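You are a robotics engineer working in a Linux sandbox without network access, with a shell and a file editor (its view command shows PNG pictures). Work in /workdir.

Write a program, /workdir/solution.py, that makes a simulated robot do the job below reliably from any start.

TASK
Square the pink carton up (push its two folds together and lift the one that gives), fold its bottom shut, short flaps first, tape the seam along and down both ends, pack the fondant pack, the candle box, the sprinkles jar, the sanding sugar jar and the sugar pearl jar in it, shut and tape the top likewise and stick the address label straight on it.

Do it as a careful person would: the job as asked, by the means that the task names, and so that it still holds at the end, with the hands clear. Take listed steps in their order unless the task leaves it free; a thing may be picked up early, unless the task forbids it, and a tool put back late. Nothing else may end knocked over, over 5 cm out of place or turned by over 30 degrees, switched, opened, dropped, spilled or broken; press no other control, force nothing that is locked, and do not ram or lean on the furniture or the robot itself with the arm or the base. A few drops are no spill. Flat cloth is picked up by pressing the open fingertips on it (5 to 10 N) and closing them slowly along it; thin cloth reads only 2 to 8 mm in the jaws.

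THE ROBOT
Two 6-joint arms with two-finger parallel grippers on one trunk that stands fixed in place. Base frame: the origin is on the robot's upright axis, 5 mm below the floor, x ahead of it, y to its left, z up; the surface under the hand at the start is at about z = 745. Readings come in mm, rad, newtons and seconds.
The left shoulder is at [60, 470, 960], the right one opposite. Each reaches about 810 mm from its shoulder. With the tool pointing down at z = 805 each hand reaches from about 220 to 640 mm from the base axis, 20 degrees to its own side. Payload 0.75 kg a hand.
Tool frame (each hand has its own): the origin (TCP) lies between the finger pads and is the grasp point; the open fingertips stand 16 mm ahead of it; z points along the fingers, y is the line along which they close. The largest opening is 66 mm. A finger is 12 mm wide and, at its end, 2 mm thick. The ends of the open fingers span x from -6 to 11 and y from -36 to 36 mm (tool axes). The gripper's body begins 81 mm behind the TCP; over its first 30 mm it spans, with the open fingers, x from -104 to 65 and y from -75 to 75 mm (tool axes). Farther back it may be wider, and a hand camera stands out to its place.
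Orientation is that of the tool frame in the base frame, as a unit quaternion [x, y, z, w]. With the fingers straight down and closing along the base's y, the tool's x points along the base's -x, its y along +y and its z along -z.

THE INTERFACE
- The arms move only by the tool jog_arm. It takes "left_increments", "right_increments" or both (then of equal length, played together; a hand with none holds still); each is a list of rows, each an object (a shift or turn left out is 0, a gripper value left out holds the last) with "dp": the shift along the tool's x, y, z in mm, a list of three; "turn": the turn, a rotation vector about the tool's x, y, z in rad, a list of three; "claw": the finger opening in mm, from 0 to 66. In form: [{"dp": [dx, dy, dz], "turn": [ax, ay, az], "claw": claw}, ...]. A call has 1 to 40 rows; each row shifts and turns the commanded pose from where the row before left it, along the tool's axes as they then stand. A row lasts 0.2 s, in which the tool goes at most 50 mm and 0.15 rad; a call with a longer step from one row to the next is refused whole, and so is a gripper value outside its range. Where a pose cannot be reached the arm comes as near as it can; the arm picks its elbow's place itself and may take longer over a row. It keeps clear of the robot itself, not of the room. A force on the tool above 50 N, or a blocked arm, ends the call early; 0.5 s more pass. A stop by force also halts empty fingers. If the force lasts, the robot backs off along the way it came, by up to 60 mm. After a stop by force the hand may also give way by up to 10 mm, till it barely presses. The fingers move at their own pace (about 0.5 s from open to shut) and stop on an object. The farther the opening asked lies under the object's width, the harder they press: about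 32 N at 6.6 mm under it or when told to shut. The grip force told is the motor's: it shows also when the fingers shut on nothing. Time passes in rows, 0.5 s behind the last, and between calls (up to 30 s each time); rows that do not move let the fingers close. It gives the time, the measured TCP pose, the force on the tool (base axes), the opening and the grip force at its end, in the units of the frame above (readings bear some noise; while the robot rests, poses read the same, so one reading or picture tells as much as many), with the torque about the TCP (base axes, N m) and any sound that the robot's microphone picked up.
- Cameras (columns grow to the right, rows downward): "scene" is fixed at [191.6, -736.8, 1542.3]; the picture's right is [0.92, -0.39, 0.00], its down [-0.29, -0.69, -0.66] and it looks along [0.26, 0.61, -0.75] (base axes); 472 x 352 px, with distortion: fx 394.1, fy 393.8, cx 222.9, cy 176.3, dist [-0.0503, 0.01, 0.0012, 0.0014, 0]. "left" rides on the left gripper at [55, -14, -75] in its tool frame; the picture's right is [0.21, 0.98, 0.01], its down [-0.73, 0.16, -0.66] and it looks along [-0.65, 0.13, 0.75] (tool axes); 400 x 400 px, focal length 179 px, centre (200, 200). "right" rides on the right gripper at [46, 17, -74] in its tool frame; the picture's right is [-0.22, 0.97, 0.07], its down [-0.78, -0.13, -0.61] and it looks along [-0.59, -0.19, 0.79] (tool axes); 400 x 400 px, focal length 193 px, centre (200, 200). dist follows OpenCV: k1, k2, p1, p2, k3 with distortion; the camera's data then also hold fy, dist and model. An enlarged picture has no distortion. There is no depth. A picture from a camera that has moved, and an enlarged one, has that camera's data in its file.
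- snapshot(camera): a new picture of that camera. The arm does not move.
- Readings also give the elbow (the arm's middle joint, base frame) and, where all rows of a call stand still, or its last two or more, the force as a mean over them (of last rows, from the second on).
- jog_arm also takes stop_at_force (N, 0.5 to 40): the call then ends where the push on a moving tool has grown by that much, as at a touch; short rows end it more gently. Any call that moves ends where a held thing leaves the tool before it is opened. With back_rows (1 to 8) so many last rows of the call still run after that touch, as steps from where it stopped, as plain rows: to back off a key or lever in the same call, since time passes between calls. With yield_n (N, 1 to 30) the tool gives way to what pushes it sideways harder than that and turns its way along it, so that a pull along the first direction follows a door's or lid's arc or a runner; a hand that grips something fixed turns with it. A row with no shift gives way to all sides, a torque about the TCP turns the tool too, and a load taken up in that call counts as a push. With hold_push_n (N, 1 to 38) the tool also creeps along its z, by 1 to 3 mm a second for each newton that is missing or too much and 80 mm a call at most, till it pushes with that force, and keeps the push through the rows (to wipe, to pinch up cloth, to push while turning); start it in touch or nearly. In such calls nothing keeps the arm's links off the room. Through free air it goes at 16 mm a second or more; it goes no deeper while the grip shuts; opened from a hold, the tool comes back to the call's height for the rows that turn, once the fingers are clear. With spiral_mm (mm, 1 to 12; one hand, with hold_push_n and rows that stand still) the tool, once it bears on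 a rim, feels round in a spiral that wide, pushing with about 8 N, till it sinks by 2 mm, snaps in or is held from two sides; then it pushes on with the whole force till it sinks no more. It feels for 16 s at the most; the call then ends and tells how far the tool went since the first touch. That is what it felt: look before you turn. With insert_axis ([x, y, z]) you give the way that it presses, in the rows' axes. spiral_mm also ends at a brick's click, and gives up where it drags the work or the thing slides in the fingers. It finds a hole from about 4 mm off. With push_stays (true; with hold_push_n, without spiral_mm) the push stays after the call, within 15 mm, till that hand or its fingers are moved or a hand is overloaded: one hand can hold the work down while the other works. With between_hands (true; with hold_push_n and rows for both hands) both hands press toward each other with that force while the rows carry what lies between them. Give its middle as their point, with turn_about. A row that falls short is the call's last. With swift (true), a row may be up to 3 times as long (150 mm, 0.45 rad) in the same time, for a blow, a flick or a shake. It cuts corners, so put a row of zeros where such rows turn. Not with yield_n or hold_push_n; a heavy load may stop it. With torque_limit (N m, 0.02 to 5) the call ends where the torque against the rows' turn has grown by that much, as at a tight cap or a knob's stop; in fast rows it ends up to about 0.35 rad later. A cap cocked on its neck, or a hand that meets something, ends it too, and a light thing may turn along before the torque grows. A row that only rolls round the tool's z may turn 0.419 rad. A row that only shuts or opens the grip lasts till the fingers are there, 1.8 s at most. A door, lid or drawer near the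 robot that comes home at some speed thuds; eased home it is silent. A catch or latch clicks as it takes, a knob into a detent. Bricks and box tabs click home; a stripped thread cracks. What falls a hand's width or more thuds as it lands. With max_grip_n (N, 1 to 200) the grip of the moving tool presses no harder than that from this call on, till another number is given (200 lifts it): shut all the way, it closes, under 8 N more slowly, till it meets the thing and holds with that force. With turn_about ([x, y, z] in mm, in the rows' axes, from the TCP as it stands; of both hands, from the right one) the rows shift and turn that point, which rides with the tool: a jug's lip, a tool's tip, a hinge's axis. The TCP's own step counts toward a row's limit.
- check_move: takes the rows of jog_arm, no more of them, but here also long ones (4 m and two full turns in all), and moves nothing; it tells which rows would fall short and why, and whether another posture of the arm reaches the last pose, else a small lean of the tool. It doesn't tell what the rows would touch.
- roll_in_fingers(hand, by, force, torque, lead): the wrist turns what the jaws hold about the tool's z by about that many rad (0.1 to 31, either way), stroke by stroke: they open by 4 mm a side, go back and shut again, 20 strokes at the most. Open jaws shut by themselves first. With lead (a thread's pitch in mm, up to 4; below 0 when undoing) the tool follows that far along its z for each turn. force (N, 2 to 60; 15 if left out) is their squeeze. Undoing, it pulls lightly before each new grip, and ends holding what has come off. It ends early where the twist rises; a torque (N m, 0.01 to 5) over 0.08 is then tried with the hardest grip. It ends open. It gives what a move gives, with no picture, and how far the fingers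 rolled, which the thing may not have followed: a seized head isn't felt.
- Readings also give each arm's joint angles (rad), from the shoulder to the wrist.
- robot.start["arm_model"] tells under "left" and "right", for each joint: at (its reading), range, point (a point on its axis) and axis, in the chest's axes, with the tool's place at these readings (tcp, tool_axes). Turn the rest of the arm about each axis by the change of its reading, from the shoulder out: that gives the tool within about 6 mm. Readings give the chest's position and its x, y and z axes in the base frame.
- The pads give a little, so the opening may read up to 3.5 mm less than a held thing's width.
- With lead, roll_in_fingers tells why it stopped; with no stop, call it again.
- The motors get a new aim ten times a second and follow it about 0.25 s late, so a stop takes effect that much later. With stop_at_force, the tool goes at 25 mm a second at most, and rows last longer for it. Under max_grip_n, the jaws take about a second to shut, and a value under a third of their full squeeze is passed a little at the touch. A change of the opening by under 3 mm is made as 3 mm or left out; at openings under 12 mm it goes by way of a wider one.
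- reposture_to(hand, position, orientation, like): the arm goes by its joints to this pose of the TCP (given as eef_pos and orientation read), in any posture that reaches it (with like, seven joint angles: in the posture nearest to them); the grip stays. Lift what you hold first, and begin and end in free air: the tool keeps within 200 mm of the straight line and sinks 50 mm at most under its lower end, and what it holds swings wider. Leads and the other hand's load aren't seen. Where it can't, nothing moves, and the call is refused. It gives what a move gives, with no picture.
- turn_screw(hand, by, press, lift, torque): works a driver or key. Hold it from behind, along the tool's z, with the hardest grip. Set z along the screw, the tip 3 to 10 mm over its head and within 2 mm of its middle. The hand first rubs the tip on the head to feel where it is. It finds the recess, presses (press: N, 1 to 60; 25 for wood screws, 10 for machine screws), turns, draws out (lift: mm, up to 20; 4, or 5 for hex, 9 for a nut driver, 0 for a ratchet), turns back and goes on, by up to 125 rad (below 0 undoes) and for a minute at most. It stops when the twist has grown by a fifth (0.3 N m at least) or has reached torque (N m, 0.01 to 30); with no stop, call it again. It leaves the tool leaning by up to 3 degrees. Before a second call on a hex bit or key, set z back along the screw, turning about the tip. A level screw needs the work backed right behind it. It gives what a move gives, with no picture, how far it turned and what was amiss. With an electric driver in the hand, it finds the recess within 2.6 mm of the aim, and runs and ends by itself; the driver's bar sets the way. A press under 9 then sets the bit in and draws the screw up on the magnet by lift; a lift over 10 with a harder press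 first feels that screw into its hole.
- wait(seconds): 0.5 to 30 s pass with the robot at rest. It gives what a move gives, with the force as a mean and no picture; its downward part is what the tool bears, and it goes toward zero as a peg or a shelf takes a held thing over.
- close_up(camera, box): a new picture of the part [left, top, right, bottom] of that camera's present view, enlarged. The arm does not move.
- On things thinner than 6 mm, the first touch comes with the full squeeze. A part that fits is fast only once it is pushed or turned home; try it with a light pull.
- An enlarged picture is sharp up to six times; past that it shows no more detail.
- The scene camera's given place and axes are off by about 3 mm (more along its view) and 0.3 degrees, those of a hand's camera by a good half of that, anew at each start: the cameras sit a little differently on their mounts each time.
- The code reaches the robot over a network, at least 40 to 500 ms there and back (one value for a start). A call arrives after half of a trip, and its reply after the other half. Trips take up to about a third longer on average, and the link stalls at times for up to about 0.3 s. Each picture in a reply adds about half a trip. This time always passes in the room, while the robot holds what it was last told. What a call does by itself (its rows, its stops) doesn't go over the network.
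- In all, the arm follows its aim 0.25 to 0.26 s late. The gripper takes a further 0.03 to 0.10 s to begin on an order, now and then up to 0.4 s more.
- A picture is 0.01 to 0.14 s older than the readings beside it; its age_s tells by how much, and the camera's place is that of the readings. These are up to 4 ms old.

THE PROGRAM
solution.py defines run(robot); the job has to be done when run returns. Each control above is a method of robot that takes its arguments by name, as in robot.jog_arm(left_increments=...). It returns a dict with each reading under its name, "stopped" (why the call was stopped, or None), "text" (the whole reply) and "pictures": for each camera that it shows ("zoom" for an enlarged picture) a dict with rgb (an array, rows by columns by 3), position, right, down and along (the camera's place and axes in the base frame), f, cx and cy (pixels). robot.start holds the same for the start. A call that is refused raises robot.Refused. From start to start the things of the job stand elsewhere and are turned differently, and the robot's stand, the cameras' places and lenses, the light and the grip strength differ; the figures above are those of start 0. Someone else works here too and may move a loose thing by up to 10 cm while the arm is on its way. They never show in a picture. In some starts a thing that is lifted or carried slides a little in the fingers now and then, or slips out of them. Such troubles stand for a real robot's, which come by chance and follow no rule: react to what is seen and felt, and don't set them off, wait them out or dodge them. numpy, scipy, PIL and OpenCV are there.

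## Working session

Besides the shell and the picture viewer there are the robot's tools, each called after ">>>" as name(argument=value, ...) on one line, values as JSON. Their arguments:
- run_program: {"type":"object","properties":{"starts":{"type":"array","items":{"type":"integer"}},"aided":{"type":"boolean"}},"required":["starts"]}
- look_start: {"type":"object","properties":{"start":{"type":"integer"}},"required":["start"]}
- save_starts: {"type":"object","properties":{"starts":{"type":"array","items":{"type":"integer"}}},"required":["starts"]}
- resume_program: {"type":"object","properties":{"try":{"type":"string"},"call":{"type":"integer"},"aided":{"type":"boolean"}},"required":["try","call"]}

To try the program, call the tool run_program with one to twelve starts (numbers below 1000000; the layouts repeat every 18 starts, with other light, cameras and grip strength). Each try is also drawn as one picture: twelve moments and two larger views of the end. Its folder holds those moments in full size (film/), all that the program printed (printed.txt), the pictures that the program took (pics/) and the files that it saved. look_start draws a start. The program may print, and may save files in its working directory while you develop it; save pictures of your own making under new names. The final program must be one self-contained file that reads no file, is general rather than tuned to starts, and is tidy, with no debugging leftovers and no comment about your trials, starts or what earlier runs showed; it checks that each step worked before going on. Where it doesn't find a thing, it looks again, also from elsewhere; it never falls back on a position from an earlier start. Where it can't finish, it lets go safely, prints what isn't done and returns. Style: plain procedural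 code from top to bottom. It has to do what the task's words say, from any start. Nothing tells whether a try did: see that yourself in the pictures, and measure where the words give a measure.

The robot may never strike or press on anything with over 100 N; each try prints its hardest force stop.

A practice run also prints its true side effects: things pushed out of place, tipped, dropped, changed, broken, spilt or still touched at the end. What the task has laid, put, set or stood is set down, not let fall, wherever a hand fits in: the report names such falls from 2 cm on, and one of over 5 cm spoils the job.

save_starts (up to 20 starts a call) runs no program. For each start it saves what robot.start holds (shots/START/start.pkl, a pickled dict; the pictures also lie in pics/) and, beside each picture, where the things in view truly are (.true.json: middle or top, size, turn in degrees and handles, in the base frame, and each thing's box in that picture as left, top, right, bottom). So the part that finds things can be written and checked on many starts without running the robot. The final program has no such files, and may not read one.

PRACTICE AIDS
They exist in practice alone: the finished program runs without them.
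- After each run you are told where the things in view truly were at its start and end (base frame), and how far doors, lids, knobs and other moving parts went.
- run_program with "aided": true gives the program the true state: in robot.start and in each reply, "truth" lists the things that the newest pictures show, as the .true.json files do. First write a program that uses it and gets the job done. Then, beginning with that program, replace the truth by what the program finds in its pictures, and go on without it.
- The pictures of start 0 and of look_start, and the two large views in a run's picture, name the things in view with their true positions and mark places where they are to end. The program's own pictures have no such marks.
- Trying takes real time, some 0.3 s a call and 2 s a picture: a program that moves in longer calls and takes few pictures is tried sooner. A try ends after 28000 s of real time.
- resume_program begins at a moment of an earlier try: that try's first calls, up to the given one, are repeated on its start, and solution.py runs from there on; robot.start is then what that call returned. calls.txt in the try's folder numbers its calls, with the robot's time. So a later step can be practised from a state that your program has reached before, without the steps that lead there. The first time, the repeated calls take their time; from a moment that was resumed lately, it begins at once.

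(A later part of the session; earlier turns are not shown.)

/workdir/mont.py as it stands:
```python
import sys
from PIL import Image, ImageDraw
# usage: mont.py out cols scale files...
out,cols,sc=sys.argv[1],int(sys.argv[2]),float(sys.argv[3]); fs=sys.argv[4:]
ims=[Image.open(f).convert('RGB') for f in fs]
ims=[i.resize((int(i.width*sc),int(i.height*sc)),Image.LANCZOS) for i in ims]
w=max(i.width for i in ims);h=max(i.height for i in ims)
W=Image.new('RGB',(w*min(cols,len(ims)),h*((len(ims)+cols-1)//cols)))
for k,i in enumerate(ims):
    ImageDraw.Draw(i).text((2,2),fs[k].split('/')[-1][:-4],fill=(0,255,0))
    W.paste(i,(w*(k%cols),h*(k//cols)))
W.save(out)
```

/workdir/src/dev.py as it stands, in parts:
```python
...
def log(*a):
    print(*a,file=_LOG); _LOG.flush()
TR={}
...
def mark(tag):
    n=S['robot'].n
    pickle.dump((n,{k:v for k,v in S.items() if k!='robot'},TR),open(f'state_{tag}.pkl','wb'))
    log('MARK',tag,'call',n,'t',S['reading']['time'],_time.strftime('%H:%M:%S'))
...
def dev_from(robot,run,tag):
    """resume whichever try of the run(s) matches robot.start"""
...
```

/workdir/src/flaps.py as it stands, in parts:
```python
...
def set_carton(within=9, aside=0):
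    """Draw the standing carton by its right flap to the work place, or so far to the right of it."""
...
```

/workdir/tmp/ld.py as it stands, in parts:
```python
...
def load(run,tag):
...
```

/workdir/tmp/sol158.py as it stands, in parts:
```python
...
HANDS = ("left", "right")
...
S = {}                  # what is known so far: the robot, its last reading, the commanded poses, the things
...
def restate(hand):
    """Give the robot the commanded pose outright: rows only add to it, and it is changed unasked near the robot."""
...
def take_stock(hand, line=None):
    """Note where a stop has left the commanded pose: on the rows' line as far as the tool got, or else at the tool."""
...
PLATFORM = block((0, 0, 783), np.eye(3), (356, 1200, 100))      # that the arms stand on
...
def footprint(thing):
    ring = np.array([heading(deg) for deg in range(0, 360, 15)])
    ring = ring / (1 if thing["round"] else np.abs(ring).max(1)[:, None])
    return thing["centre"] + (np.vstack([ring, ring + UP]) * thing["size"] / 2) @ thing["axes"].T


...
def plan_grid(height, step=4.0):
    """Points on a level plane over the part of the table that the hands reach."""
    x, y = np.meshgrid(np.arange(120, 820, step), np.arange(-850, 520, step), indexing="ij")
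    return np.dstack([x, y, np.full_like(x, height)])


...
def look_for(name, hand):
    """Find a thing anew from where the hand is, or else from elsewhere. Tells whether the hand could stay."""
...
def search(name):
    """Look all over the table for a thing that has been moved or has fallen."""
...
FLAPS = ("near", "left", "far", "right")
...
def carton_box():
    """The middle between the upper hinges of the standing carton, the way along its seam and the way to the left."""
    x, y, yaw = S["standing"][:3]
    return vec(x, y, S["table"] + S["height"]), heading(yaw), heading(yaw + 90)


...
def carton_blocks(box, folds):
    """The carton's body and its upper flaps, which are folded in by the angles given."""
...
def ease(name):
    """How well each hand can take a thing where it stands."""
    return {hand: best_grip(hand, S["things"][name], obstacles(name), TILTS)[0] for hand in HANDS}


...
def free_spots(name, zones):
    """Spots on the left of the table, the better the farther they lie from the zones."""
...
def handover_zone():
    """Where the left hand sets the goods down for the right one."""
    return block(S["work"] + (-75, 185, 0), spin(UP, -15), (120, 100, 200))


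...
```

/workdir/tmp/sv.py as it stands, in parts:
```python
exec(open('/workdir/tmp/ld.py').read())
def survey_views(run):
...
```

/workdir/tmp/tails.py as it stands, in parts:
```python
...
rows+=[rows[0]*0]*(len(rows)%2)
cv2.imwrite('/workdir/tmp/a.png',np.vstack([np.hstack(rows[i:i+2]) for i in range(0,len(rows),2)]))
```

>>> resume_program(try="158_start132", call=621, aided=true)

```text
start 132: the program ran to its end; ended at 1165 s after 37 calls; force stops 0; side effects: order carton back top is still touched; picture: runs/162_start132/film.png
truly, at the start (base frame, mm): pink carton middle [432.0, -75.0, 740.0], turned -91.0 degrees; fondant pack middle [306.0, 216.0, 754.0], turned 5.0 degrees; pink carton inside top [387.0, -74.0, 817.0], turned -91.0 degrees; candle box middle [445.0, 246.0, 751.0], turned 86.0 degrees; sprinkles jar middle [333.0, 128.0, 772.0], turned -109.0 degrees; sanding sugar jar middle [458.0, 92.0, 772.0], turned 113.0 degrees; sugar pearl jar middle [368.0, 320.0, 772.0], turned 46.0 degrees; address label middle [582.0, 206.0, 813.0], turned -80.0 degrees; pink carton front bottom flap middle [343.0, -73.0, 740.0], turned to 0.0 degrees (shut 90.0, open 0.0); pink carton left bottom flap middle [348.0, -38.0, 747.0], turned to 0.0 degrees (shut 90.0, open 0.0); pink carton back bottom flap middle [339.0, -223.0, 749.0], turned to 0.0 degrees (shut 90.0, open 0.0); pink carton left wall middle [433.0, -40.0, 747.0], turned to 2.0 degrees (shut 90.0, open 0.0); pink carton back wall middle [428.0, -225.0, 749.0], turned to 178.0 degrees (shut 90.0, open 0.0); label feeder middle [608.0, 210.0, 776.0], turned -80.0 degrees; pink carton left top flap middle [518.0, -42.0, 747.0], turned to 0.0 degrees (shut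 90.0, open 0.0); pink carton front top flap middle [521.0, -77.0, 740.0], turned to 0.0 degrees (shut 90.0, open 0.0)
truly, at the end (base frame, mm): pink carton middle [397.0, -238.0, 791.0], turned 162.0 degrees; sprinkles jar middle [470.0, -215.0, 779.0], turned -65.0 degrees; sanding sugar jar middle [491.0, -152.0, 779.0], turned 155.0 degrees; address label middle [582.0, 206.0, 813.0], turned -80.0 degrees; pink carton right top flap middle [351.0, -143.0, 837.0], turned to 90.0 degrees (shut 90.0, open 0.0); pink carton right wall middle [314.0, -131.0, 791.0], turned to 90.3 degrees (shut 90.0, open 0.0); pink carton back top flap middle [433.0, -129.0, 841.0], turned to 90.3 degrees (shut 90.0, open 0.0); pink carton front top flap middle [406.0, -211.0, 867.0], turned to 47.8 degrees (shut 90.0, open 0.0); pink carton back wall middle [445.0, -92.0, 791.0], turned to 89.7 degrees (shut 90.0, open 0.0); pink carton left top flap middle [491.0, -187.0, 837.0], turned to 90.0 degrees (shut 90.0, open 0.0); pink carton left bottom flap middle [491.0, -187.0, 744.0], turned to 89.7 degrees (shut 90.0, open 0.0); pink carton left wall middle [528.0, -199.0, 791.0], turned to 90.3 degrees (shut 90.0, open 0.0); blue tape gun middle [602.0, -423.0, 767.0], turned 27.0 degrees; label feeder middle [608.0, 210.0, 776.0], turned -80.0 degrees; leaflet middle [783.0, -64.0, 871.0], turned -82.0 degrees
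truly, parts that move: pink carton front bottom flap turns from 90 (shut) to 0 (open) degrees: 0 at the start, 0 to 90.1 on the way, 90 at the end; pink carton left bottom flap turns from 90 (shut) to 0 (open) degrees: 0 at the start, 0 to 89.8 on the way, 89.7 at the end; pink carton back bottom flap turns from 90 (shut) to 0 (open) degrees: 0 at the start, 0 to 90.1 on the way, 90 at the end; pink carton left wall turns from 90 (shut) to 0 (open) degrees: 2 at the start, 2 to 90.4 on the way, 90.3 at the end; pink carton back wall turns from 90 (shut) to 0 (open) degrees: 178 at the start, 89.6 to 178 on the way, 89.7 at the end; pink carton left top flap turns from 90 (shut) to 0 (open) degrees: 0 at the start, -71.8 to 108.2 on the way, 90 at the end; pink carton front top flap turns from 90 (shut) to 0 (open) degrees: 0 at the start, -0.3 to 90.3 on the way, 47.8 at the end; pink carton right top flap turns from 90 (shut) to 0 (open) degrees: -50.5 at the start, -71.3 to 104.9 on the way, 90 at the end
```

```bash
cd /workdir && cut -c1-200 runs/162_start132/log.txt | head -40
```

```text
[473] restate left [0 0 0 0 0 0] [ 0 -4  0  3  0  0]
[474] restate right [0 0 0 0 0 0] [ 0 -5 -1  0 -2 -1]
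[478] carton [ 420. -171.  -16.   90.  -52.    4.  -45.    1.] err [ 0.7 -0.4  0.3] 90 in 0.75 out 0.01 
[478]  TRUE fbf=90 rbf=90 btf=4 ftf=0 ltf=-46 rtf=-50 bw=90 rw=90 carton:[ 396 -246  791] y164 t90
[481]  t=1093.9 | l p[409 -42 883] e[ 15  13 -15] F[  7 -11  -2] M[0 0 2] w0.0 | r p[ 302 -149  859] e[ 1 -3 -4] F[ 0 -2  1] M[ 0 -1  0] w0.0
[487] carton [ 418. -166.  -18.   90.  -52.  -11.  -46.   -0.] err [ 0.1 -0.5  0.1] 90 in 0.72 out 0.02 
[487]  TRUE fbf=90 rbf=90 btf=-10 ftf=-0 ltf=-46 rtf=-51 bw=90 rw=90 carton:[ 392 -239  791] y162 t90
   tips l[-108.   17.   45.] F[ 9. -7. -0.] r[ 60.  -7. -19.] F[-5. -1. 10.]
   tips l[-108.   18.   45.] F[ 7. -5.  0.] r[117.  -1. -18.] F[ 5.  3. 18.]
MARK far call 492 t 1119.4 09:37:59
   tips l[-61.  31.  -1.] F[-4.  9. 13.] r[118.  -2. -18.] F[ 2. -1. 16.]
MARK fork call 497 t 1135.5 09:38:22
[500]  t=1145.4 | l p[ 365 -113  871] e[3 1 3] F[ 0  7 14] M[1 4 3] w48.9 | r p[ 336 -217  853] e[2 4 3] F[-5 -5  6] M[4 0 1] w65.9
MARK right call 500 t 1145.4 09:38:37
[501]  t=1149.3 | l p[373 -79 840] e[13  9 -3] F[ 1 12 13] M[-3  4 -4] w65.2 | r p[ 336 -216  851] e[2 5 1] F[-3 -3  6] M[3 1 0] w65.9
MARK out call 503 t 1152.7 09:38:48
[506] carton [ 421. -161.  -18.   90.   90.    9.   85.   91.] err [-1.   3.1 -0.7] 90 in 0.87 out 0.03 
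[506]  TRUE lbf=90 btf=7 ftf=90 ltf=90 rtf=90 bw=90 lw=90 rw=90 carton:[ 397 -238  791] y162 t90
[508] crease t=1162.6 | l p[ 344 -108  855] e[-1  0 -1] F[-5 12 10] M[ 0  0 -1] w0.0 | r p[ 339 -213  831] e[ 2  0 -2] F[-1  0  9] M[4 0 1] w65.9
MARK tshut call 509 t 1164.5 09:39:04
END ok
```

```bash
cd /workdir && ls runs/158_start134/pics | tail -12; ls runs/158_start134/pics | wc -l; cat runs/158_start134/printed.txt | tail -3; wc -l runs/158_start134/calls.txt; grep -n "clear(\|handover_zone\|free_spots" src/*.py | grep -v old; grep -n "shift\|MARK\|grip " runs/159_start134/log.txt | cut -c1-150
```

```text
758_left.json
758_left.png
759_scene.json
759_scene.png
760_zoom.json
760_zoom.png
772_left.json
772_left.png
773_scene.json
773_scene.png
774_zoom.json
774_zoom.png
428
Stopped: no room could be made on the table. Not done: packing the goods, folding its top, taping its top, sticking the label on.
760 runs/158_start134/calls.txt
src/base.py:384:    S.clear()
src/goods.py:172:def free_spots(name, zones):
src/goods.py:178:    merits = (0.2 * np.minimum(gaps(places, zones + [handover_zone()]), 70) - 60 * (gaps(places, zones) < half + 8)
src/goods.py:183:def clear(zones, but=None, least=-np.inf):
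src/goods.py:190:        shift(name, free_spots(name, zones))
src/goods.py:194:def handover_zone():
src/goods.py:201:    thing, zones = S["things"][name], [handover_zone()]
src/goods.py:202:    clear(zones, name)
src/goods.py:206:            clear(zones + [dict(thing, size=thing["size"] + margin)], name, merit)
src/goods.py:212:    shift(name, spots + free_spots(name, [thing]))
src/goods.py:276:            shift(name, free_spots(name, []))
5:MARK survey call 39 t 48.9 08:40:44
9:[47] grip blue jar t=73.0 | l p[407 -64 809] e[ 2 -3  0] F[-6  8  1] M[0 0 1] w45.1
10:shift blue jar left 49 [395.6 171.1 810.1]
13:[60] grip red jar t=95.7 | l p[427  38 807] e[ 0  1 -3] F[ 1 -2  3] M[2 0 1] w45.4
14:shift red jar left 47 [322.2 195.6 810.8]
18:[74] grip fondant pack t=118.4 | l p[339 -41 773] e[ 1 -2  0] F[-5  7  3] M[ 0  2 -1] w45.6
19:shift fondant pack left 45 [566.7 171.1 774.8]
43:MARK square call 139 t 214.5 08:42:51
49:MARK stood call 151 t 236.8 08:43:09
59:MARK far call 175 t 284.1 08:43:49
61:MARK fork call 179 t 294.8 08:43:59
63:MARK out call 184 t 307.2 08:44:12
67:MARK bshut call 190 t 318.4 08:44:25
80:MARK pre call 218 t 354.2 08:45:10
107:MARK anchor call 240 t 380.9 08:45:44
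119:MARK cut call 249 t 403.8 08:46:11
125:MARK btape call 261 t 438.0 08:46:35
133:MARK flip call 275 t 472.6 08:47:06
151:MARK splay call 323 t 562.1 08:48:16
158:[343] grip candle box t=591.4 | l p[326  93 761] e[-1  1 -3] F[-3  4  3] M[-3 -1  0] w43.4
159:shift candle box left -23 [346.7  97.8 765.3]
163:[357] grip candle box t=618.6 | l p[344  99 761] e[ 0  0 -3] F[0 1 2] M[-2  0  0] w43.7
164:shift candle box left -23 [346.7  97.8 765.3]
168:[371] grip candle box t=645.3 | l p[344  99 760] e[-1  0 -4] F[-3  7  3] M[-3  0  1] w43.4
169:shift candle box left -23 [346.7  97.8 765.3]
173:[385] grip candle box t=674.8 | l p[343  98 763] e[ 0 -1  0] F[0 0 1] M[ 1  0 -1] w0.0
180:[409] grip candle box t=709.7 | l p[351  17 765] e[ 4 -2  1] F[-1  2  3] M[ 1  1 -1] w43.7
181:shift candle box left 38 [468.9  48.9 765.3]
185:[423] grip fondant pack t=739.7 | l p[566 170 774] e[2 0 0] F[-8  5  2] M[ 1  0 -1] w45.6
186:shift fondant pack left 87 [343.9  34.5 774.8]
192:[441] grip fondant pack t=765.8 | r p[341  31 768] e[ 0 -3 -5] F[ -9 -15   3] M[ 2  0 -1] w45.6
196:MARK fondant call 451 t 779.8 08:50:53
202:[465] grip candle box t=796.4 | l p[471  44 763] e[ 1 -1 -1] F[  8 -11   3] M[1 2 1] w43.7
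203:shift candle box left 86 [324.6  39.7 765.3]
210:[484] grip candle box t=826.4 | r p[327  39 766] e[4 3 2] F[4 8 2] M[-2  2  1] w43.7
214:MARK candle call 494 t 840.1 08:51:42
218:[506] grip red jar t=854.5 | l p[323 194 807] e[-2  1 -3] F[-2  3  2] M[-2  0  0] w44.9
219:shift red jar left 87 [324.6  39.7 810.8]
224:[523] grip red jar t=878.9 | r p[325  36 805] e[ 0 -3 -5] F[-1 -3  0] M[0 1 1] w44.9
228:MARK red call 533 t 892.9 08:52:25
232:[545] grip blue jar t=907.0 | l p[393 174 807] e[-1  1 -2] F[0 0 2] M[-1 -1  0] w44.6
233:shift blue jar left 87 [324.6  39.7 810.1]
238:[562] grip blue jar t=931.2 | r p[326  41 803] e[ 0 -3 -5] F[ -9 -18   1] M[2 0 1] w44.6
242:MARK blue call 572 t 945.5 08:53:06
246:[584] grip white jar t=959.5 | l p[474 133 806] e[-1  0 -3] F[-2  1  3] M[0 1 1] w44.6
247:shift white jar left 87 [324.6  39.7 810. ]
253:[602] grip white jar t=984.7 | r p[323  32 806] e[ 0 -2 -3] F[ 6 11  4] M[-1  2  1] w44.6
257:MARK white call 612 t 998.8 08:53:45
258:MARK pack call 613 t 1001.0 08:53:46
267:MARK far call 636 t 1046.8 08:54:29
269:MARK fork call 641 t 1061.3 08:54:50
271:MARK right call 644 t 1070.8 08:55:03
273:MARK out call 647 t 1077.8 08:55:14
277:MARK tshut call 653 t 1088.7 08:55:29
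```

```bash
cd /workdir && sed -n 1,110p src/open.py; cat src/label.py
```

```text
# ---------------------------------------------------------------- squaring the carton up

def flat_block(x, y, yaw, margin):
    return block((x, y, S["table"]), spin(UP, yaw), (370 + 2 * margin, 251 + 2 * margin, 200))


def at_left_fold(flat, s, z, pitch=50, ahead=0, down=0):
    """The left fingertips at s along the carton, counted from the middle of its lower long wall."""
    a = heading(flat[2])
    R = aim(slant(a, pitch), x=np.cross(a, UP))
    return way(vec(*flat[:2], S["table"] + z) + (s - 75) * a - TIP * R[:, 2], R, 0, ahead * a - down * UP)


def at_right_fold(flat, s, z, pitch=81, back=0, down=0, finger=-1):
    """The right hand's leading fingertip at s along the carton; `finger` tells which fingertip bears the push."""
    a = heading(flat[2])
    R, push = aim(slant(-a, pitch), x=np.cross(a, UP)), -back * a - down * UP
    return way(vec(*flat[:2], S["table"] + z) + (s - 75) * a - R @ vec(0, -34, TIP), R, 66,
               np.r_[push, np.cross(R @ vec(0, finger * 0.034, 0.016), push)])


def fold_zones(flat):
    """The room that the hands need at the two folds."""
    Q, middle = spin(UP, flat[2]), vec(*flat[:2], S["table"])
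    return [block(middle + Q @ vec(-260, 0, 50), Q, (170, 76, 100)), block(middle + Q @ vec(-290, 70, 110), Q, (100, 110, 100)),
            block(middle + Q @ vec(200, 0, 50), Q, (60, 50, 100))]


def slide_path(goal, bulge):
    change = np.r_[goal[:2] - S["flat"][:2], wrap(goal[2] - S["flat"][2])]
    return [S["flat"] + t * change + np.sin(np.pi * t) * np.r_[bulge, 0] for t in np.linspace(0, 1, 9)]


def left_fold_in_reach(flat):
    return reaches("left", at_left_fold(flat, -130, 120), at_left_fold(flat, -100, 0), at_left_fold(flat, -100, 0, 41))


def tools_outline():
    return np.vstack([footprint(S["things"][name]) for name in ("gun", "handle", "roller", "label")])


def lies_well(flat):
    """Whether the flat carton can be squared up where it lies."""
    return ((np.abs(flat - (S["work"][0], -240, -89)) < (42, 90, 17)).all() and left_fold_in_reach(flat)
            and gaps(tools_outline(), [flat_block(*flat, 0)] + fold_zones(flat)).min() > 8)


def best_slide(goals):
    """Of the places for the flat carton the one with most room, and the way to it."""
    tools, goods, ways = tools_outline(), [footprint(S["things"][name]) for name in GRIP_FORCE], []
    for goal in filter(left_fold_in_reach, goals):
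        for bulge in vec((0, 0), (0, -50), (-50, 0), (50, 0), (0, 50), (-40, -40), (0, -100)):
            path = slide_path(goal, bulge)
            zones = [flat_block(*place, 0) for place in path[2:]] + fold_zones(goal)
            room = min(gaps(tools, zones).min(), gaps(np.vstack([footprint(zone) for zone in zones[:7]]), [S["things"]["leaflet"]]).min())
            merit = (4 * min(room, 15) - 10 * sum(gaps(ring, zones).min() < 5 for ring in goods) - 0.05 * np.linalg.norm(bulge)
                     - 0.3 * max(4 * abs(path[-1][2] - path[0][2]) - np.linalg.norm(np.diff(path, axis=0)[:, :2], axis=1).sum(), 0) ** 0.9
                     - np.abs(goal - (S["work"][0] + 10, -270, -85)) @ (0.2, 0.05, 0.3))
            ways.append((merit, path))
    log('slide', np.round(max(ways, key=lambda w: w[0])[0]), np.array(max(ways, key=lambda w: w[0])[1][::4]).round().tolist())
    return max(ways, key=lambda w: w[0])[1]


def slide(path):
    """Draw the flat carton along a path, with the right hand's fingertips pressed on it. Tells whether they jammed."""
    def on_carton(x, y, yaw):
        return way(vec(x, y, S["table"] + 11 + TIP) + 33 * heading(yaw), aim(-UP, x=heading(yaw)), 66, -9 * UP)

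    ways = [on_carton(*place) for place in path + [path[-1] + (0, 0, np.clip(path[-1][2] - path[0][2], -2, 2))]]
    drags = [0.45 * step / (np.linalg.norm(step) + 0.5) for step in np.gradient([point["p"] for point in ways], axis=0)]
    travel(right=[onto("right", raised(ways[0], 110), *ways), raised(ways[0], 20)])
    move(right=[raised(ways[0], 0), ways[0]], speed=50)
    jammed = press_on("right", [pushing(point, 12 * (drag - UP)) for point, drag in zip(ways, drags[:1] + drags)],
                      speed=45, turn=0.05, hold_push_n=9)
    rep('slid', 'right')
    move(right=[way(aimed("right")[0] + up * UP) for up in (0, 0, 110)], speed=70)
    restate("right")
    stand_back(["right"])
    return jammed


def amiss(flat, goal):
    return np.linalg.norm(np.r_[flat[:2] - goal[:2], 2.3 * wrap(flat[2] - goal[2])])


def pushed(flat, spot, step):
    """The flat carton's place when a fingertip at that spot of its edge has gone a step on."""
    arm = spot - vec(*flat[:2], spot[2])
    turn = np.cross(arm, step)[2] / (92 ** 2 + arm @ arm)
    return np.r_[(spot + step - about(2, turn) @ arm)[:2], flat[2] + np.degrees(turn)]


def nudges(goal):
    """Pushes at the flat carton's edges, first those that take it nearest to the goal: the spot, a step, the carton's path."""
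    Q, tools, found = spin(UP, S["flat"][2]), tools_outline(), []
    edges = ([(vec(s, 126 * side, 0), -90 * side) for s, side in lattice((-150, 150, 7), (-1, 1, 2))]
             + [(vec(186 * side, t, 0), 90 + 90 * side) for t, side in lattice((-90, 90, 5), (-1, 1, 2))])

    def cost(flat):
        room = min(gaps(tools, [flat_block(*flat, 0)]).min(), gaps(footprint(flat_block(*flat, 0))[:24], [S["things"]["leaflet"]]).min())
        return amiss(flat, goal) + 4 * max(10 - room, 0)

    for spot, inward in edges:
        for skew in (-25, 0, 25):
            start, step, path = vec(*S["flat"][:2], S["table"] + 1) + Q @ spot, 10 * Q @ heading(inward + skew), [S["flat"]]
            while len(path) < 13 and abs(skew + path[0][2] - path[-1][2]) < 35:
                path.append(pushed(path[-1], start + (len(path) - 1) * step, step))
                if cost(path[-1]) > cost(path[-2]):


# ---------------------------------------------------------------- the label

def feeder_is_bare():
    view, feeder = snap("left"), S["things"]["label"]
    top = feeder["centre"] + lattice((-20, 35, 8), (-30, 30, 8), (37, 0, 1)) @ feeder["axes"].T
    log('feeder', np.nansum(sample(coloured(view, "white"), project(view, top[None]))))
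    return np.nansum(sample(coloured(view, "white"), project(view, top[None]))) < 0.4 * len(top)


def take_label():
    """Pinch the label's free end and draw it off the feeder. Gives how far it is turned in the fingers."""
    def ways_at(skew, pitch):
        x, y, yaw = S["seen"]["label"][:3]
        e, R = heading(yaw), aim(slant(heading(yaw - skew), pitch), x=heading(yaw - skew + 90))
        p = vec(x, y, S["table"] + 74.5) - 42 * e - TIP * R[:, 2]
        return [way(p - back * e + up * UP, R, claw) for back, up, claw in
                ((40, 70, 60), (40, 0, 30), (0, 0, 30), (0, 0, 0), (0, 0, 0), (30, 5, 0), (100, 35, 0), (100, 140, 0))]

    def merit(angles):
        ways = ways_at(*angles)
        room = min(gaps(hand_points(w["p"], w["R"], 30), carton_blocks(S["box"], {}) + [PLATFORM]).min() for w in ways)
        return 1000 * reaches("left", *ways) + 5 * min(room, 12) - abs(angles[0]) - 2 * angles[1]

    for _ in range(5):
        before, (skew, pitch) = S["seen"]["label"], max(lattice((0, 40, 5), (20, 30, 3)), key=merit)
        log('label', skew, pitch)
        travel(left=onto("left", *ways_at(skew, pitch)))
        if look_for("label", "left") and np.abs(S["seen"]["label"] - before).max() < 12:
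            ways = ways_at(skew, pitch)
            travel(left=ways[1])
            move(left=ways[2:], speed=45, max_grip_n=200)
            if feeder_is_bare():
                return skew
    raise Failed("the label could not be taken")


def stick_label():
    C, a, m = S["box"] = see_carton()
    skew = take_label()
    R = spin(UP, -skew) @ aim(slant(a, 25), x=m)
    for aside in (0, 10, 18, 25):
        middle = C + aside * m + 3 * UP
        lay = [way(middle + s * a + h * UP - TIP * R[:, 2], R) for s, h in ((-22, 85), (-22, 63), (-26, 48), (-37, 23), (-42, 6))]
        if reaches("left", *lay, most=597):
            break
    log('label', skew, aside)

    def dab(s, R, claw, press):
        point = way(middle + s * a - TIP * R[:, 2], R, claw, -press * UP)
        return [raised(point, 16), raised(point, 0), point, point, raised(point, 0), raised(point, 16)]

    travel(left=[onto("left", *lay), lay[1]])
    move(left=lay[2:], speed=40); peek(C, 150)
    tack = dab(35, aim(0.3 * m - UP, x=m), 0, 8)
    travel(right=[onto("right", raised(tack[0], 50), *tack), tack[0]])
    move(right=tack[1:4], speed=40)
    move(left=[way(claw=10), way(), raised(lay[-1], 7 * UP - 34 * a)], speed=40); peek(C, 150)
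    move(right=tack[4:] + [raised(tack[-1], 20)], left=[way(), way(), raised(lay[-1], 90 * UP - 34 * a + 150 * m)])
    dabs = [point for s in (45, 22, 0, -22, -45) for point in dab(s, aim(-UP, x=-a), 44, 10)]
    travel(right=onto("right", raised(dabs[0], 10), *dabs))
    move(right=dabs + [raised(dabs[-1], 80)], speed=50)
    stand_back(); peek(C, 150)
    check_label()
    stand_back()


def check_label():
    C, a, m = see_carton()
    view = enlarged(snap("right"), C, 140)
    top = C + lattice((-108, 108, 217), (-74, 74, 149), (1, 0, 1)).reshape(149, 217, 3) @ np.array([a, m, UP])
    white = ~swollen(~(sample(closed(likeness(view, S["pink"]["right"] - PINK, (0.15, 0.22)) > 0.5), project(view, top)) > 0.5), 1)
    patches = cv2.findContours(closed(white), cv2.RETR_EXTERNAL, cv2.CHAIN_APPROX_SIMPLE)[0]
    _, size, turn = cv2.minAreaRect(max(patches, key=cv2.contourArea)) if patches else (0, (0, 0), 0)
    log('label at', np.round(size), wrap(turn, 90))
    if min(size) < 60 or abs(wrap(turn, 90)) > 6:
        raise Failed("the label does not sit straight on the carton")
```

```bash
cd /workdir && cat tmp/ld.py && sed -n 110,200p src/open.py && grep -n "def choose_work_place" -A25 src/*.py | grep -v old
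```

```text
import os,sys,glob; os.chdir('/tmp')
exec(open('/workdir/solution.py').read())
log=print
def load(run,tag):
    global D,REC
    D=min(glob.glob(f'/workdir/runs/{run}*'),key=len); n,st,tr=pickle.load(open(f'{D}/state_{tag}.pkl','rb')); S.update(st); TR.clear(); TR.update(tr)
    S['robot']=type('R',(),{'n':n}); REC={}
    with open(D+'/rec.pkl','rb') as f:
        while True:
            try: r=pickle.load(f)
            except EOFError: break
            REC[r[0]]=r
def at(n):
    k=max(k for k in REC if k<=n and 'left_eef_pos' in REC[k][3]); S['reading']=REC[k][3]; S['robot'].n=n
    for k in sorted(REC):
        if k<=n:
            for t in REC[k][3].get('truth') or []: t['n']=k; TR[t['name'].replace('pink carton ','')]=t
def view(n):
    at(n); (c,p),=REC[n][3]['pics'].items()
    return as_view(c,dict(p,rgb=cv2.imread(f'{D}/p{n:04d}.png')[:,:,::-1].copy()))
                if cost(path[-1]) > cost(path[-2]):
                    del path[-1]
                    break
            found.append((start, step, path))
    return sorted(found, key=lambda nudge: cost(nudge[2][-1]))


def best_nudge(goal):
    """The best push at an edge that a hand has room for: the hand, its way points and the carton's path."""
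    fixed = [thing for name, thing in S["things"].items() if name not in GRIP_FORCE] + [PLATFORM]
    for start, step, path in nudges(goal):
        for hand in HANDS[::-1]:
            for roll, lean in lattice((0, 270, 4), (0, 0.5, 2)):
                R = aim(lean * unit(vec(start[0] - 60, start[1] - 470 * SIDE[hand], 0)) - UP, x=spin(UP, roll) @ step)
                ways = [way(start + k * step + up * UP - TIP * R[:, 2], R, 0) for k, up in
                        ((-2.2, 130), (-2.2, 12), (-2, 0), (len(path) - 1, 0), (len(path) - 2.5, 8), (len(path) - 2.5, 130))]
                if min(gaps(hand_points(w["p"], R, 0), fixed).min() for w in ways) > 10 and reaches(hand, *ways):
                    return hand, ways, path
    raise Failed("no edge of the flat carton is in reach")


def nudge(hand, ways):
    travel(**{hand: [onto(hand, *ways), ways[1]]})
    travel(**{hand: ways[2]}, speed=30)
    press_on(hand, ways[3:4] * 2, speed=40)
    rep('nudged', hand)
    move(**{hand: ways[4:]}, speed=80)
    stand_back([hand])


def lay_out():
    """Slide the flat carton to where both hands reach its folds, and take the goods out of the way.

    Where the fingertips skid or jam on the carton, it is pushed along by its edges."""
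    goal = best_slide(lattice((S["work"][0] - 30, S["work"][0] + 30, 4), (-320, -160, 9), (-103, -79, 4)))[-1]
    stand = [block(S["work"] + 30 * heading(S["yaw"]), spin(UP, S["yaw"]), (440, 230, 200)),
             block(S["work"], np.eye(3), (290, 290, 200), True)]
    for attempt in range(14):
        goal = S["flat"] if attempt and lies_well(S["flat"]) else goal
        hand, ways, path = best_nudge(goal) if S.get("skids") and amiss(S["flat"], goal) > 12 else ("right", [], best_slide([goal]))
        planned, S["carton blocks"] = S["flat"], [dict(flat_block(*S["flat"], 0), size=vec(370, 251, 24))]
        clear([flat_block(*place, 3 + 9 * bool(ways)) for place in path[2:]] + fold_zones(goal) + stand
              + [block(w["p"], np.eye(3), (100, 100, 200), True) for w in ways[2:3]])
        see_flat_carton()
        before = amiss(S["flat"], goal)
        if before < max(16, 2.5 * attempt):
            S["carton blocks"] = []
            return
        if amiss(S["flat"], planned) < 15:
            jammed = nudge(hand, ways) if ways else slide([place + (S["flat"] - planned) * (1 - k / 8) for k, place in enumerate(path)])
            S["flat"] = path[-1]
            log('goal', goal, 'meant', path[-1])
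            see_flat_carton()
            S["skids"] = S.get("skids") or jammed or amiss(S["flat"], goal) > 0.6 * before
    raise Failed("the flat carton could not be slid into reach")


def square_up(corner, height):
    """Push the two folds together, lift the one that gives, and bend it well over so that it stays square.

    The carton stands open by `corner` degrees at first; a flat one's edge is met `height` over the table."""
    flat = S["flat"]

    def fold(angle, push=0, pitch=81, down=0, s=0, z=0):
        c, h = 150 * heading(angle)[:2]
        line = push * unit((220 + c, h))
        return at_right_fold(flat, 110 + c + s, h + z - 1, pitch, line[0], line[1] + down, 1 if down else -1)

    def stop(pitch, push=7):
        return at_left_fold(flat, -110, 1, pitch, push, 3)

    travel(left=[onto("left", at_left_fold(flat, -130, 120)), at_left_fold(flat, -130, 20)],
           right=[onto("right", fold(corner, s=30, z=120 - corner)), fold(corner, s=30, z=17)])
    move(left=[at_left_fold(flat, -118, 12), at_left_fold(flat, -116, 1, 50, 0, 2), at_left_fold(flat, -116, 1, 50, 2, 2)], speed=30)
    if corner:
        move(right=[fold(corner, s=20, z=-4), fold(corner, 3)], speed=30)
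    else:
        corner = lift_fold(height)
    move(left=[stop(pitch) for pitch in (48, 47, 45, 42, 41)], right=[fold(angle, 6) for angle in np.linspace(corner, 100, 5)], speed=50)
    rep('100'); peek(vec(*flat[:2], 800), 240)
    move(right=fold(100, 3, 90, 16, 0, -3), speed=60)
    move(left=[at_left_fold(flat, -112, 3, 41), at_left_fold(flat, -122, 25, 42),
               at_left_fold(flat, -145, 100, 42), at_left_fold(flat, -230, 190, 45)], speed=80)
    move(right=[fold(angle, 0, 90, 14, angle - 100, -3) for angle in (110, 120, 133, 133)], speed=40)
    rep('135'); peek(vec(*flat[:2], 800), 240)
    S["robot"].wait(seconds=2)
    move(right=[fold(angle, 0, 90, 0, 33) for angle in (133, 120, 105, 90)] + [fold(90, 0, 90, 0, 55, 50)], speed=50)
    stand_back()


def lift_fold(height):
src/tape.py:124:def choose_work_place(height):
src/tape.py-125-    """Where the carton of that height is to stand: as far ahead as the leaflet leaves room for the gun, up to a limit."""
src/tape.py-126-    leaflet = S["things"]["leaflet"]
src/tape.py-127-    for x in range(415, 344, -5):
src/tape.py-128-        S["work"], S["yaw"] = vec(max(x, S["edge"] + 147), WORK_Y, S["table"]), np.interp(x, (345, 385), (-9, -15))
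src/tape.py-129-        far = gun_at((S["work"] + height * UP, heading(S["yaw"]), heading(S["yaw"] + 90)), 142, -60, -7)
src/tape.py-130-        if ((leaflet["centre"] - far["p"] - GUN_POINTS @ far["R"].T) @ leaflet["axes"][:, 0]).min() > -10:
src/tape.py-131-            return
src/tape.py-132-
src/tape.py-133-
src/tape.py-134-def tape_wall(box, s, lean, heights, torque):
src/tape.py-135-    """Roll along an end wall in short steps, while the left hand pushes the other way.
src/tape.py-136-
src/tape.py-137-    The gun twists in the fingers, so the wrist turns on till it bears enough or the tape is heard to run off; at the
src/tape.py-138-    far end the roller sinks with that. As the handle prises the fingers apart, it creeps toward a right angle with them."""
src/tape.py-139-    def roll(z, share, twist):
src/tape.py-140-        point, width = gun_at(box, s, z + min(7 * twist, 16) * (s > 0), lean, -3 * np.sign(s) * share, -share), opening("right")
src/tape.py-141-        point["push"][3:] += np.sign(s) * twist * box[2]
src/tape.py-142-        move(right=point, left=pushing(way(), 2.5 * np.sign(s) * share * box[1] - 12 * UP), speed=30)
src/tape.py-143-        S["slid"][2] += (20 - S["slid"][2]) * 0.065 * (opening("right") - width)
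src/tape.py-144-        _LOG.write('tw %.2f w %.1f ' % (twist, opening('right'))); rp(box)
src/tape.py-145-        return "rip" in S["heard"], torque + np.sign(s) * moment("right") @ pose("right")[1][:, 2]
src/tape.py-146-
src/tape.py-147-    twist, ran = 0, roll(heights[0], 0.4, 0)[0]
src/tape.py-148-    for z in heights[1:] if ran else heights:
src/tape.py-149-        ran, lack = roll(z, 1, twist)
```

```bash
cd /workdir && cat > tmp/plan.py <<'E'
exec(open('/workdir/tmp/ld.py').read())
def draw(extra=(),spots=(),f='/workdir/tmp/a.png'):
    g=plan_grid(S['table']); print(g.shape,g[0,0],g[-1,-1])
    im=np.full((800,1300,3),255,np.uint8)
    def px(p): return (int(600-p[1]),int(850-p[0]))
    for p in g[S['top']]: cv2.circle(im,px(p),3,(200,230,240),-1)
    def ring(b,c): cv2.polylines(im,[cv2.convexHull(np.array([px(p) for p in footprint(b)]))],True,c,1)
    for k,t in S['things'].items(): ring(t,(0,0,0)); cv2.putText(im,k,px(t['centre']),0,.4,(0,0,200))
    for b in S['carton blocks']: ring(b,(200,0,200))
    ring(PLATFORM,(100,100,100))
    for b in extra: ring(b,(255,0,0))
    for p,m,_ in spots: cv2.putText(im,str(int(m)),px(p),0,.3,(0,120,0))
    cv2.imwrite(f,im)
E
cat > tmp/q.py <<'E'
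exec(open('/workdir/tmp/plan.py').read())
load('159_start134','splay')
S['standing'][1]=S['work'][1]-60
S["carton blocks"] = carton_blocks(carton_box(), dict(zip(FLAPS, S["standing"][4:])))
print(S['work'],S['yaw'])
draw([handover_zone()],free_spots('candle box',[handover_zone()]))
E
python3 -W ignore tmp/q.py
```

```text
[ 415. -165.  740.] -15.0
(175, 343, 3) [ 120. -850.  740.] [816. 518. 740.]
```

View /workdir/tmp/a.png

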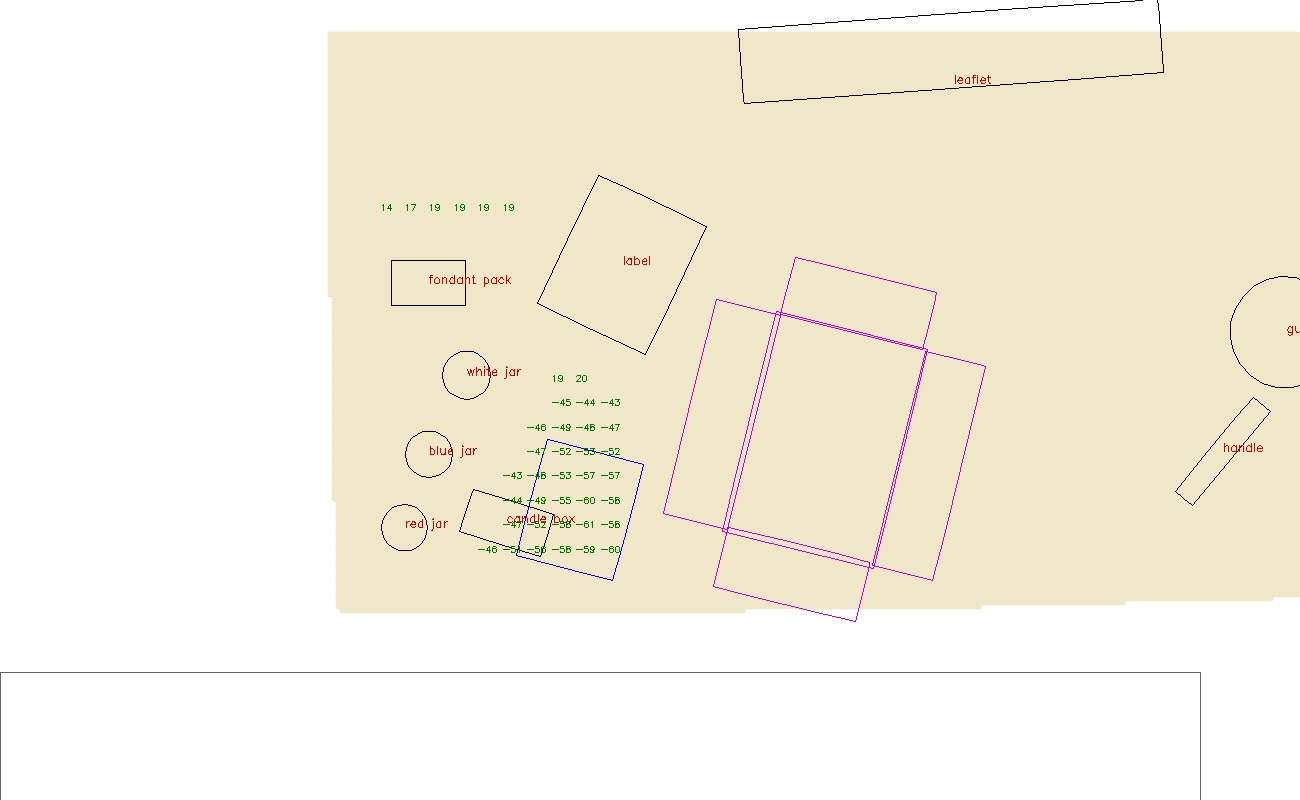

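```bash
cd /workdir && wc -l runs/158_start129/calls.txt; ls runs/158_start129/pics/*.png | wc -l; ls runs/158_start129/pics/*.png | sed 's/.*\///;s/.png//' | sort -n | tail -150 | tr '\n' ' '; tail -45 runs/158_start129/calls.txt | tr '\n' ';'
```

```text
1550 runs/158_start129/calls.txt
562
1169_left 1170_right 1171_scene 1176_left 1177_scene 1185_left 1187_left 1189_left 1191_left 1193_scene 1196_left 1197_right 1198_scene 1202_left 1203_scene 1211_left 1213_left 1215_left 1218_left 1220_scene 1223_left 1224_right 1225_scene 1229_left 1230_scene 1238_left 1240_left 1242_left 1244_left 1246_scene 1255_left 1256_right 1257_scene 1261_left 1262_scene 1270_left 1272_left 1274_left 1276_left 1278_scene 1281_left 1282_right 1283_scene 1287_left 1288_scene 1296_left 1298_left 1300_left 1303_left 1305_scene 1308_left 1309_right 1310_scene 1314_left 1315_scene 1323_left 1326_left 1328_left 1331_left 1333_scene 1336_left 1337_right 1338_scene 1342_left 1343_scene 1351_left 1354_left 1356_left 1359_left 1361_scene 1364_left 1365_right 1366_scene 1370_left 1371_scene 1379_left 1381_left 1383_left 1385_left 1387_scene 1390_left 1391_right 1392_scene 1396_left 1397_scene 1405_left 1407_left 1409_left 1412_left 1414_scene 1417_left 1418_right 1419_scene 1423_left 1424_scene 1433_left 1435_left 1437_left 1439_left 1441_scene 1444_left 1445_right 1446_scene 1450_left 1451_scene 1459_left 1461_left 1463_left 1465_left 1467_scene 1470_left 1471_right 1472_scene 1477_left 1478_scene 1487_left 1489_left 1492_left 1494_left 1496_scene 1499_left 1500_right 1501_scene 1505_left 1506_scene 1514_left 1516_left 1518_left 1521_left 1523_scene 1526_left 1527_right 1528_scene 1532_left 1533_scene 1541_left 1543_left 1546_left 1549_left 1551_scene 1554_left 1555_right 1556_scene 1560_left 1561_scene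 1569_left 1572_left 1574_left 1576_left 1578_scene 1506 2590.0 s snapshot;1507 2591.9 s jog_arm;1508 2592.2 s snapshot;1509 2594.2 s jog_arm;1510 2595.2 s reposture_to;1511 2595.5 s snapshot;1512 2597.2 s jog_arm;1513 2598.2 s reposture_to;1514 2598.4 s snapshot;1515 2602.1 s jog_arm;1516 2602.3 s snapshot;1517 2603.7 s jog_arm;1518 2605.6 s jog_arm;1519 2605.8 s snapshot;1520 2606.2 s snapshot;1521 2606.6 s snapshot;1522 2607.8 s jog_arm;1523 2611.0 s jog_arm;1524 2615.0 s jog_arm;1525 2615.3 s snapshot;1526 2615.7 s snapshot;1527 2616.8 s jog_arm;1528 2618.4 s jog_arm;1529 2623.2 s jog_arm;1530 2627.1 s jog_arm;1531 2628.1 s jog_arm;1532 2631.5 s jog_arm;1533 2634.9 s jog_arm;1534 2635.1 s snapshot;1535 2637.0 s jog_arm;1536 2638.0 s reposture_to;1537 2638.2 s snapshot;1538 2640.3 s jog_arm;1539 2640.6 s snapshot;1540 2642.2 s jog_arm;1541 2642.5 s snapshot;1542 2646.4 s jog_arm;1543 2646.6 s snapshot;1544 2648.0 s jog_arm;1545 2649.0 s reposture_to;1546 2650.0 s reposture_to;1547 2651.5 s jog_arm;1548 2653.1 s jog_arm;1549 2654.0 s jog_arm;1550 2655.0 s jog_arm;
```

```bash
cd /workdir && P=runs/158_start129/pics; python3 mont.py tmp/a.png 3 1 $P/1554_left.png $P/1560_left.png $P/1561_scene.png $P/1569_left.png $P/1574_left.png $P/1578_scene.png
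```

```text
(no output)
```

View /workdir/tmp/a.png

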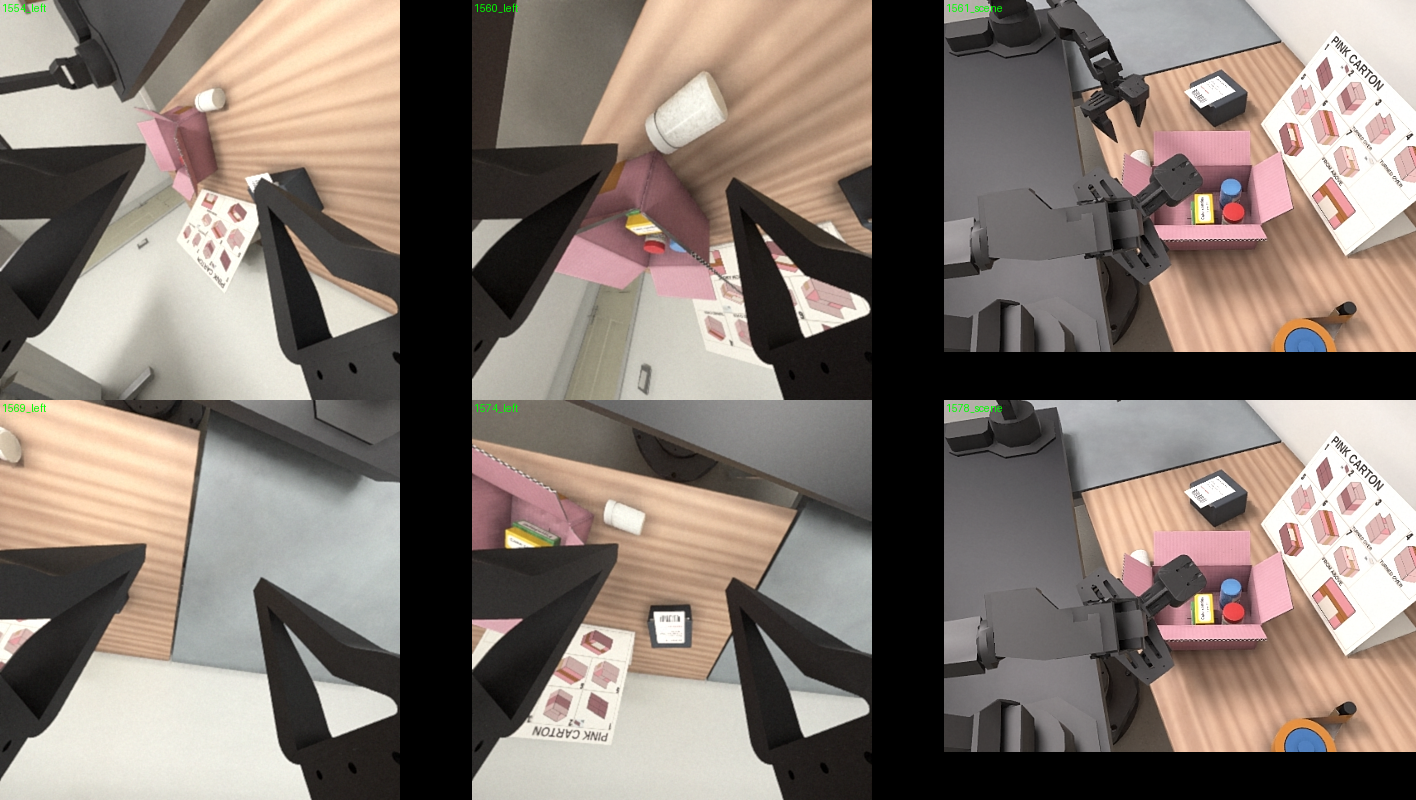

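```bash
cd /workdir && cat <<'E' | ./all.sh
def run(robot):
    dev_from(robot,'159_start129','blue')
    for h in HANDS: take_stock(h); restate(h)
    box=set_carton(18, 60)
    S["carton blocks"] = carton_blocks(box, dict(zip(FLAPS, S["standing"][4:])))
    mark('pre')
    search('white jar'); log(S['seen']['white jar'],TR['sugar pearl jar'],S['gauge'], ease('white jar'))
    mark('post')
    look_for('white jar','left')
E
```

```text
(no output)
```

>>> resume_program(try="158_start129", call=1550, aided=true)

```text
start 129: the program ran to its end; ended at 2679 s after 20 calls; force stops 0; side effects: order pearls was dropped, not set down; sugar pearl jar was let fall 6 cm into its place; picture: runs/163_start129/film.png
truly, at the start (base frame, mm): pink carton middle [387.0, -174.0, 737.0], turned -60.0 degrees; fondant pack middle [299.0, 43.0, 752.0], turned 70.0 degrees; pink carton inside top [348.0, -196.0, 814.0], turned -60.0 degrees; candle box middle [336.0, 198.0, 748.0], turned -94.0 degrees; sprinkles jar middle [394.0, 181.0, 772.0], turned 176.0 degrees; sanding sugar jar middle [403.0, 18.0, 772.0], turned 20.0 degrees; sugar pearl jar middle [532.0, -29.0, 772.0], turned 3.0 degrees; address label middle [538.0, 110.0, 811.0], turned -71.0 degrees; pink carton left bottom flap middle [296.0, -186.0, 744.0], turned to 0.0 degrees (shut 90.0, open 0.0); pink carton left wall middle [369.0, -143.0, 744.0], turned to 2.0 degrees (shut 90.0, open 0.0); pink carton front bottom flap middle [310.0, -218.0, 737.0], turned to 0.0 degrees (shut 90.0, open 0.0); pink carton left top flap middle [443.0, -101.0, 744.0], turned to 0.0 degrees (shut 90.0, open 0.0); pink carton front top flap middle [464.0, -129.0, 737.0], turned to 0.0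 degrees (shut 90.0, open 0.0); pink carton back bottom flap middle [385.0, -348.0, 747.0], turned to 0.0 degrees (shut 90.0, open 0.0); pink carton back wall middle [462.0, -304.0, 747.0], turned to 178.0 degrees (shut 90.0, open 0.0); pink carton back top flap middle [539.0, -259.0, 747.0], turned to 0.0 degrees (shut 90.0, open 0.0)
truly, at the end (base frame, mm): pink carton middle [399.0, -298.0, 788.0], turned 165.0 degrees; fondant pack middle [414.0, -234.0, 755.0], turned -103.0 degrees; candle box middle [418.0, -232.0, 784.0], turned 76.0 degrees; sprinkles jar middle [472.0, -268.0, 779.0], turned 159.0 degrees; sanding sugar jar middle [488.0, -205.0, 779.0], turned -127.0 degrees; sugar pearl jar middle [312.0, -50.0, 758.0], turned -4.0 degrees; address label middle [538.0, 110.0, 811.0], turned -71.0 degrees; pink carton front top flap middle [392.0, -327.0, 863.0], turned to -50.7 degrees (shut 90.0, open 0.0); pink carton right top flap middle [284.0, -188.0, 862.0], turned to -45.0 degrees (shut 90.0, open 0.0); pink carton right wall middle [310.0, -195.0, 788.0], turned to 88.9 degrees (shut 90.0, open 0.0); pink carton right bottom flap middle [347.0, -204.0, 741.0], turned to 89.8 degrees (shut 90.0, open 0.0); pink carton front bottom flap middle [409.0, -261.0, 738.0], turned to 90.1 degrees (shut 90.0, open 0.0); pink carton left top flap middle [552.0, -259.0, 862.0], turned to -44.9 degrees (shut 90.0, open 0.0); pink carton back top flap middle [444.0, -120.0, 862.0], turned to -52.9 degrees (shut 90.0, open 0.0); pink carton back wall middle [436.0, -149.0, 788.0], turned to 91.1 degrees (shut 90.0, open 0.0); label feeder middle [562.0, 119.0, 773.0], turned -71.0 degrees
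truly, parts that move: pink carton left bottom flap turns from 90 (shut) to 0 (open) degrees: 0 at the start, -0.5 to 106.8 on the way, 89.8 at the end; pink carton left wall turns from 90 (shut) to 0 (open) degrees: 2 at the start, 2 to 135 on the way, 88.9 at the end; pink carton front bottom flap turns from 90 (shut) to 0 (open) degrees: 0 at the start, -1.4 to 90.3 on the way, 90.1 at the end; pink carton left top flap turns from 90 (shut) to 0 (open) degrees: 0 at the start, -91.2 to 0 on the way, -44.9 at the end; pink carton front top flap turns from 90 (shut) to 0 (open) degrees: 0 at the start, -101.4 to 8.1 on the way, -50.7 at the end; pink carton back bottom flap turns from 90 (shut) to 0 (open) degrees: 0 at the start, -0.1 to 90.3 on the way, 90.1 at the end; pink carton back wall turns from 90 (shut) to 0 (open) degrees: 178 at the start, 45 to 178 on the way, 91.1 at the end; pink carton back top flap turns from 90 (shut) to 0 (open) degrees: 0 at the start, -104.7 to 3.6 on the way, -52.9 at the end
```

```bash
cd /workdir && cut -c1-420 runs/163_start129/log.txt | head -40
```

```text
[488] restate left [0 0 0 0 0 0] [-1 -3 -1  3  4 -1]
[489] restate right [0 0 0 0 0 0] [ 1  0 -3  3  0  0]
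[493] carton [ 419. -224.  -15.   91.  -45.  -50.  -46.  -52.] err [ 0.7 -0.7 -0.2] 89 in 0.79 out 0.04 
[493]  TRUE fbf=90 rbf=90 btf=-53 ftf=-51 ltf=-45 rtf=-45 bw=91 lw=89 rw=89 carton:[ 399 -298  788] y165 t90
MARK pre call 493 t 2658.7 10:18:22
[505] seen white jar [309. -57. -90.] err [-3.8 -7.2  0. ] sc 0.61 [0.2 0.2] jar 0.75 0.19
[505] seen white jar [313. -51.  82.] err [ 0.2 -1.4  0. ] sc 0.67 [0.2 0.2] lying jar 0.60 0.00
[308.9 -56.9 -90.   45.6  45.6  71.9] {'name': 'sugar pearl jar', 'centre': [312.0, -50.0, 758.0], 'size': [46.0, 46.0, 72.0], 'yaw': -4.0, 'tilt': 90, 'foot_top_z': [730.0, 787.0], 'n': 505} [0.6 0.3 1.1] {'left': np.float64(19.967509394605283), 'right': np.float64(17.80440773682282)}
MARK post call 505 t 2676.8 10:18:36
[507] seen white jar [311. -62. -90.] err [ -1.8 -12.1   0. ] sc 0.39 [0.3 0.4] jar 0.41 0.11
```

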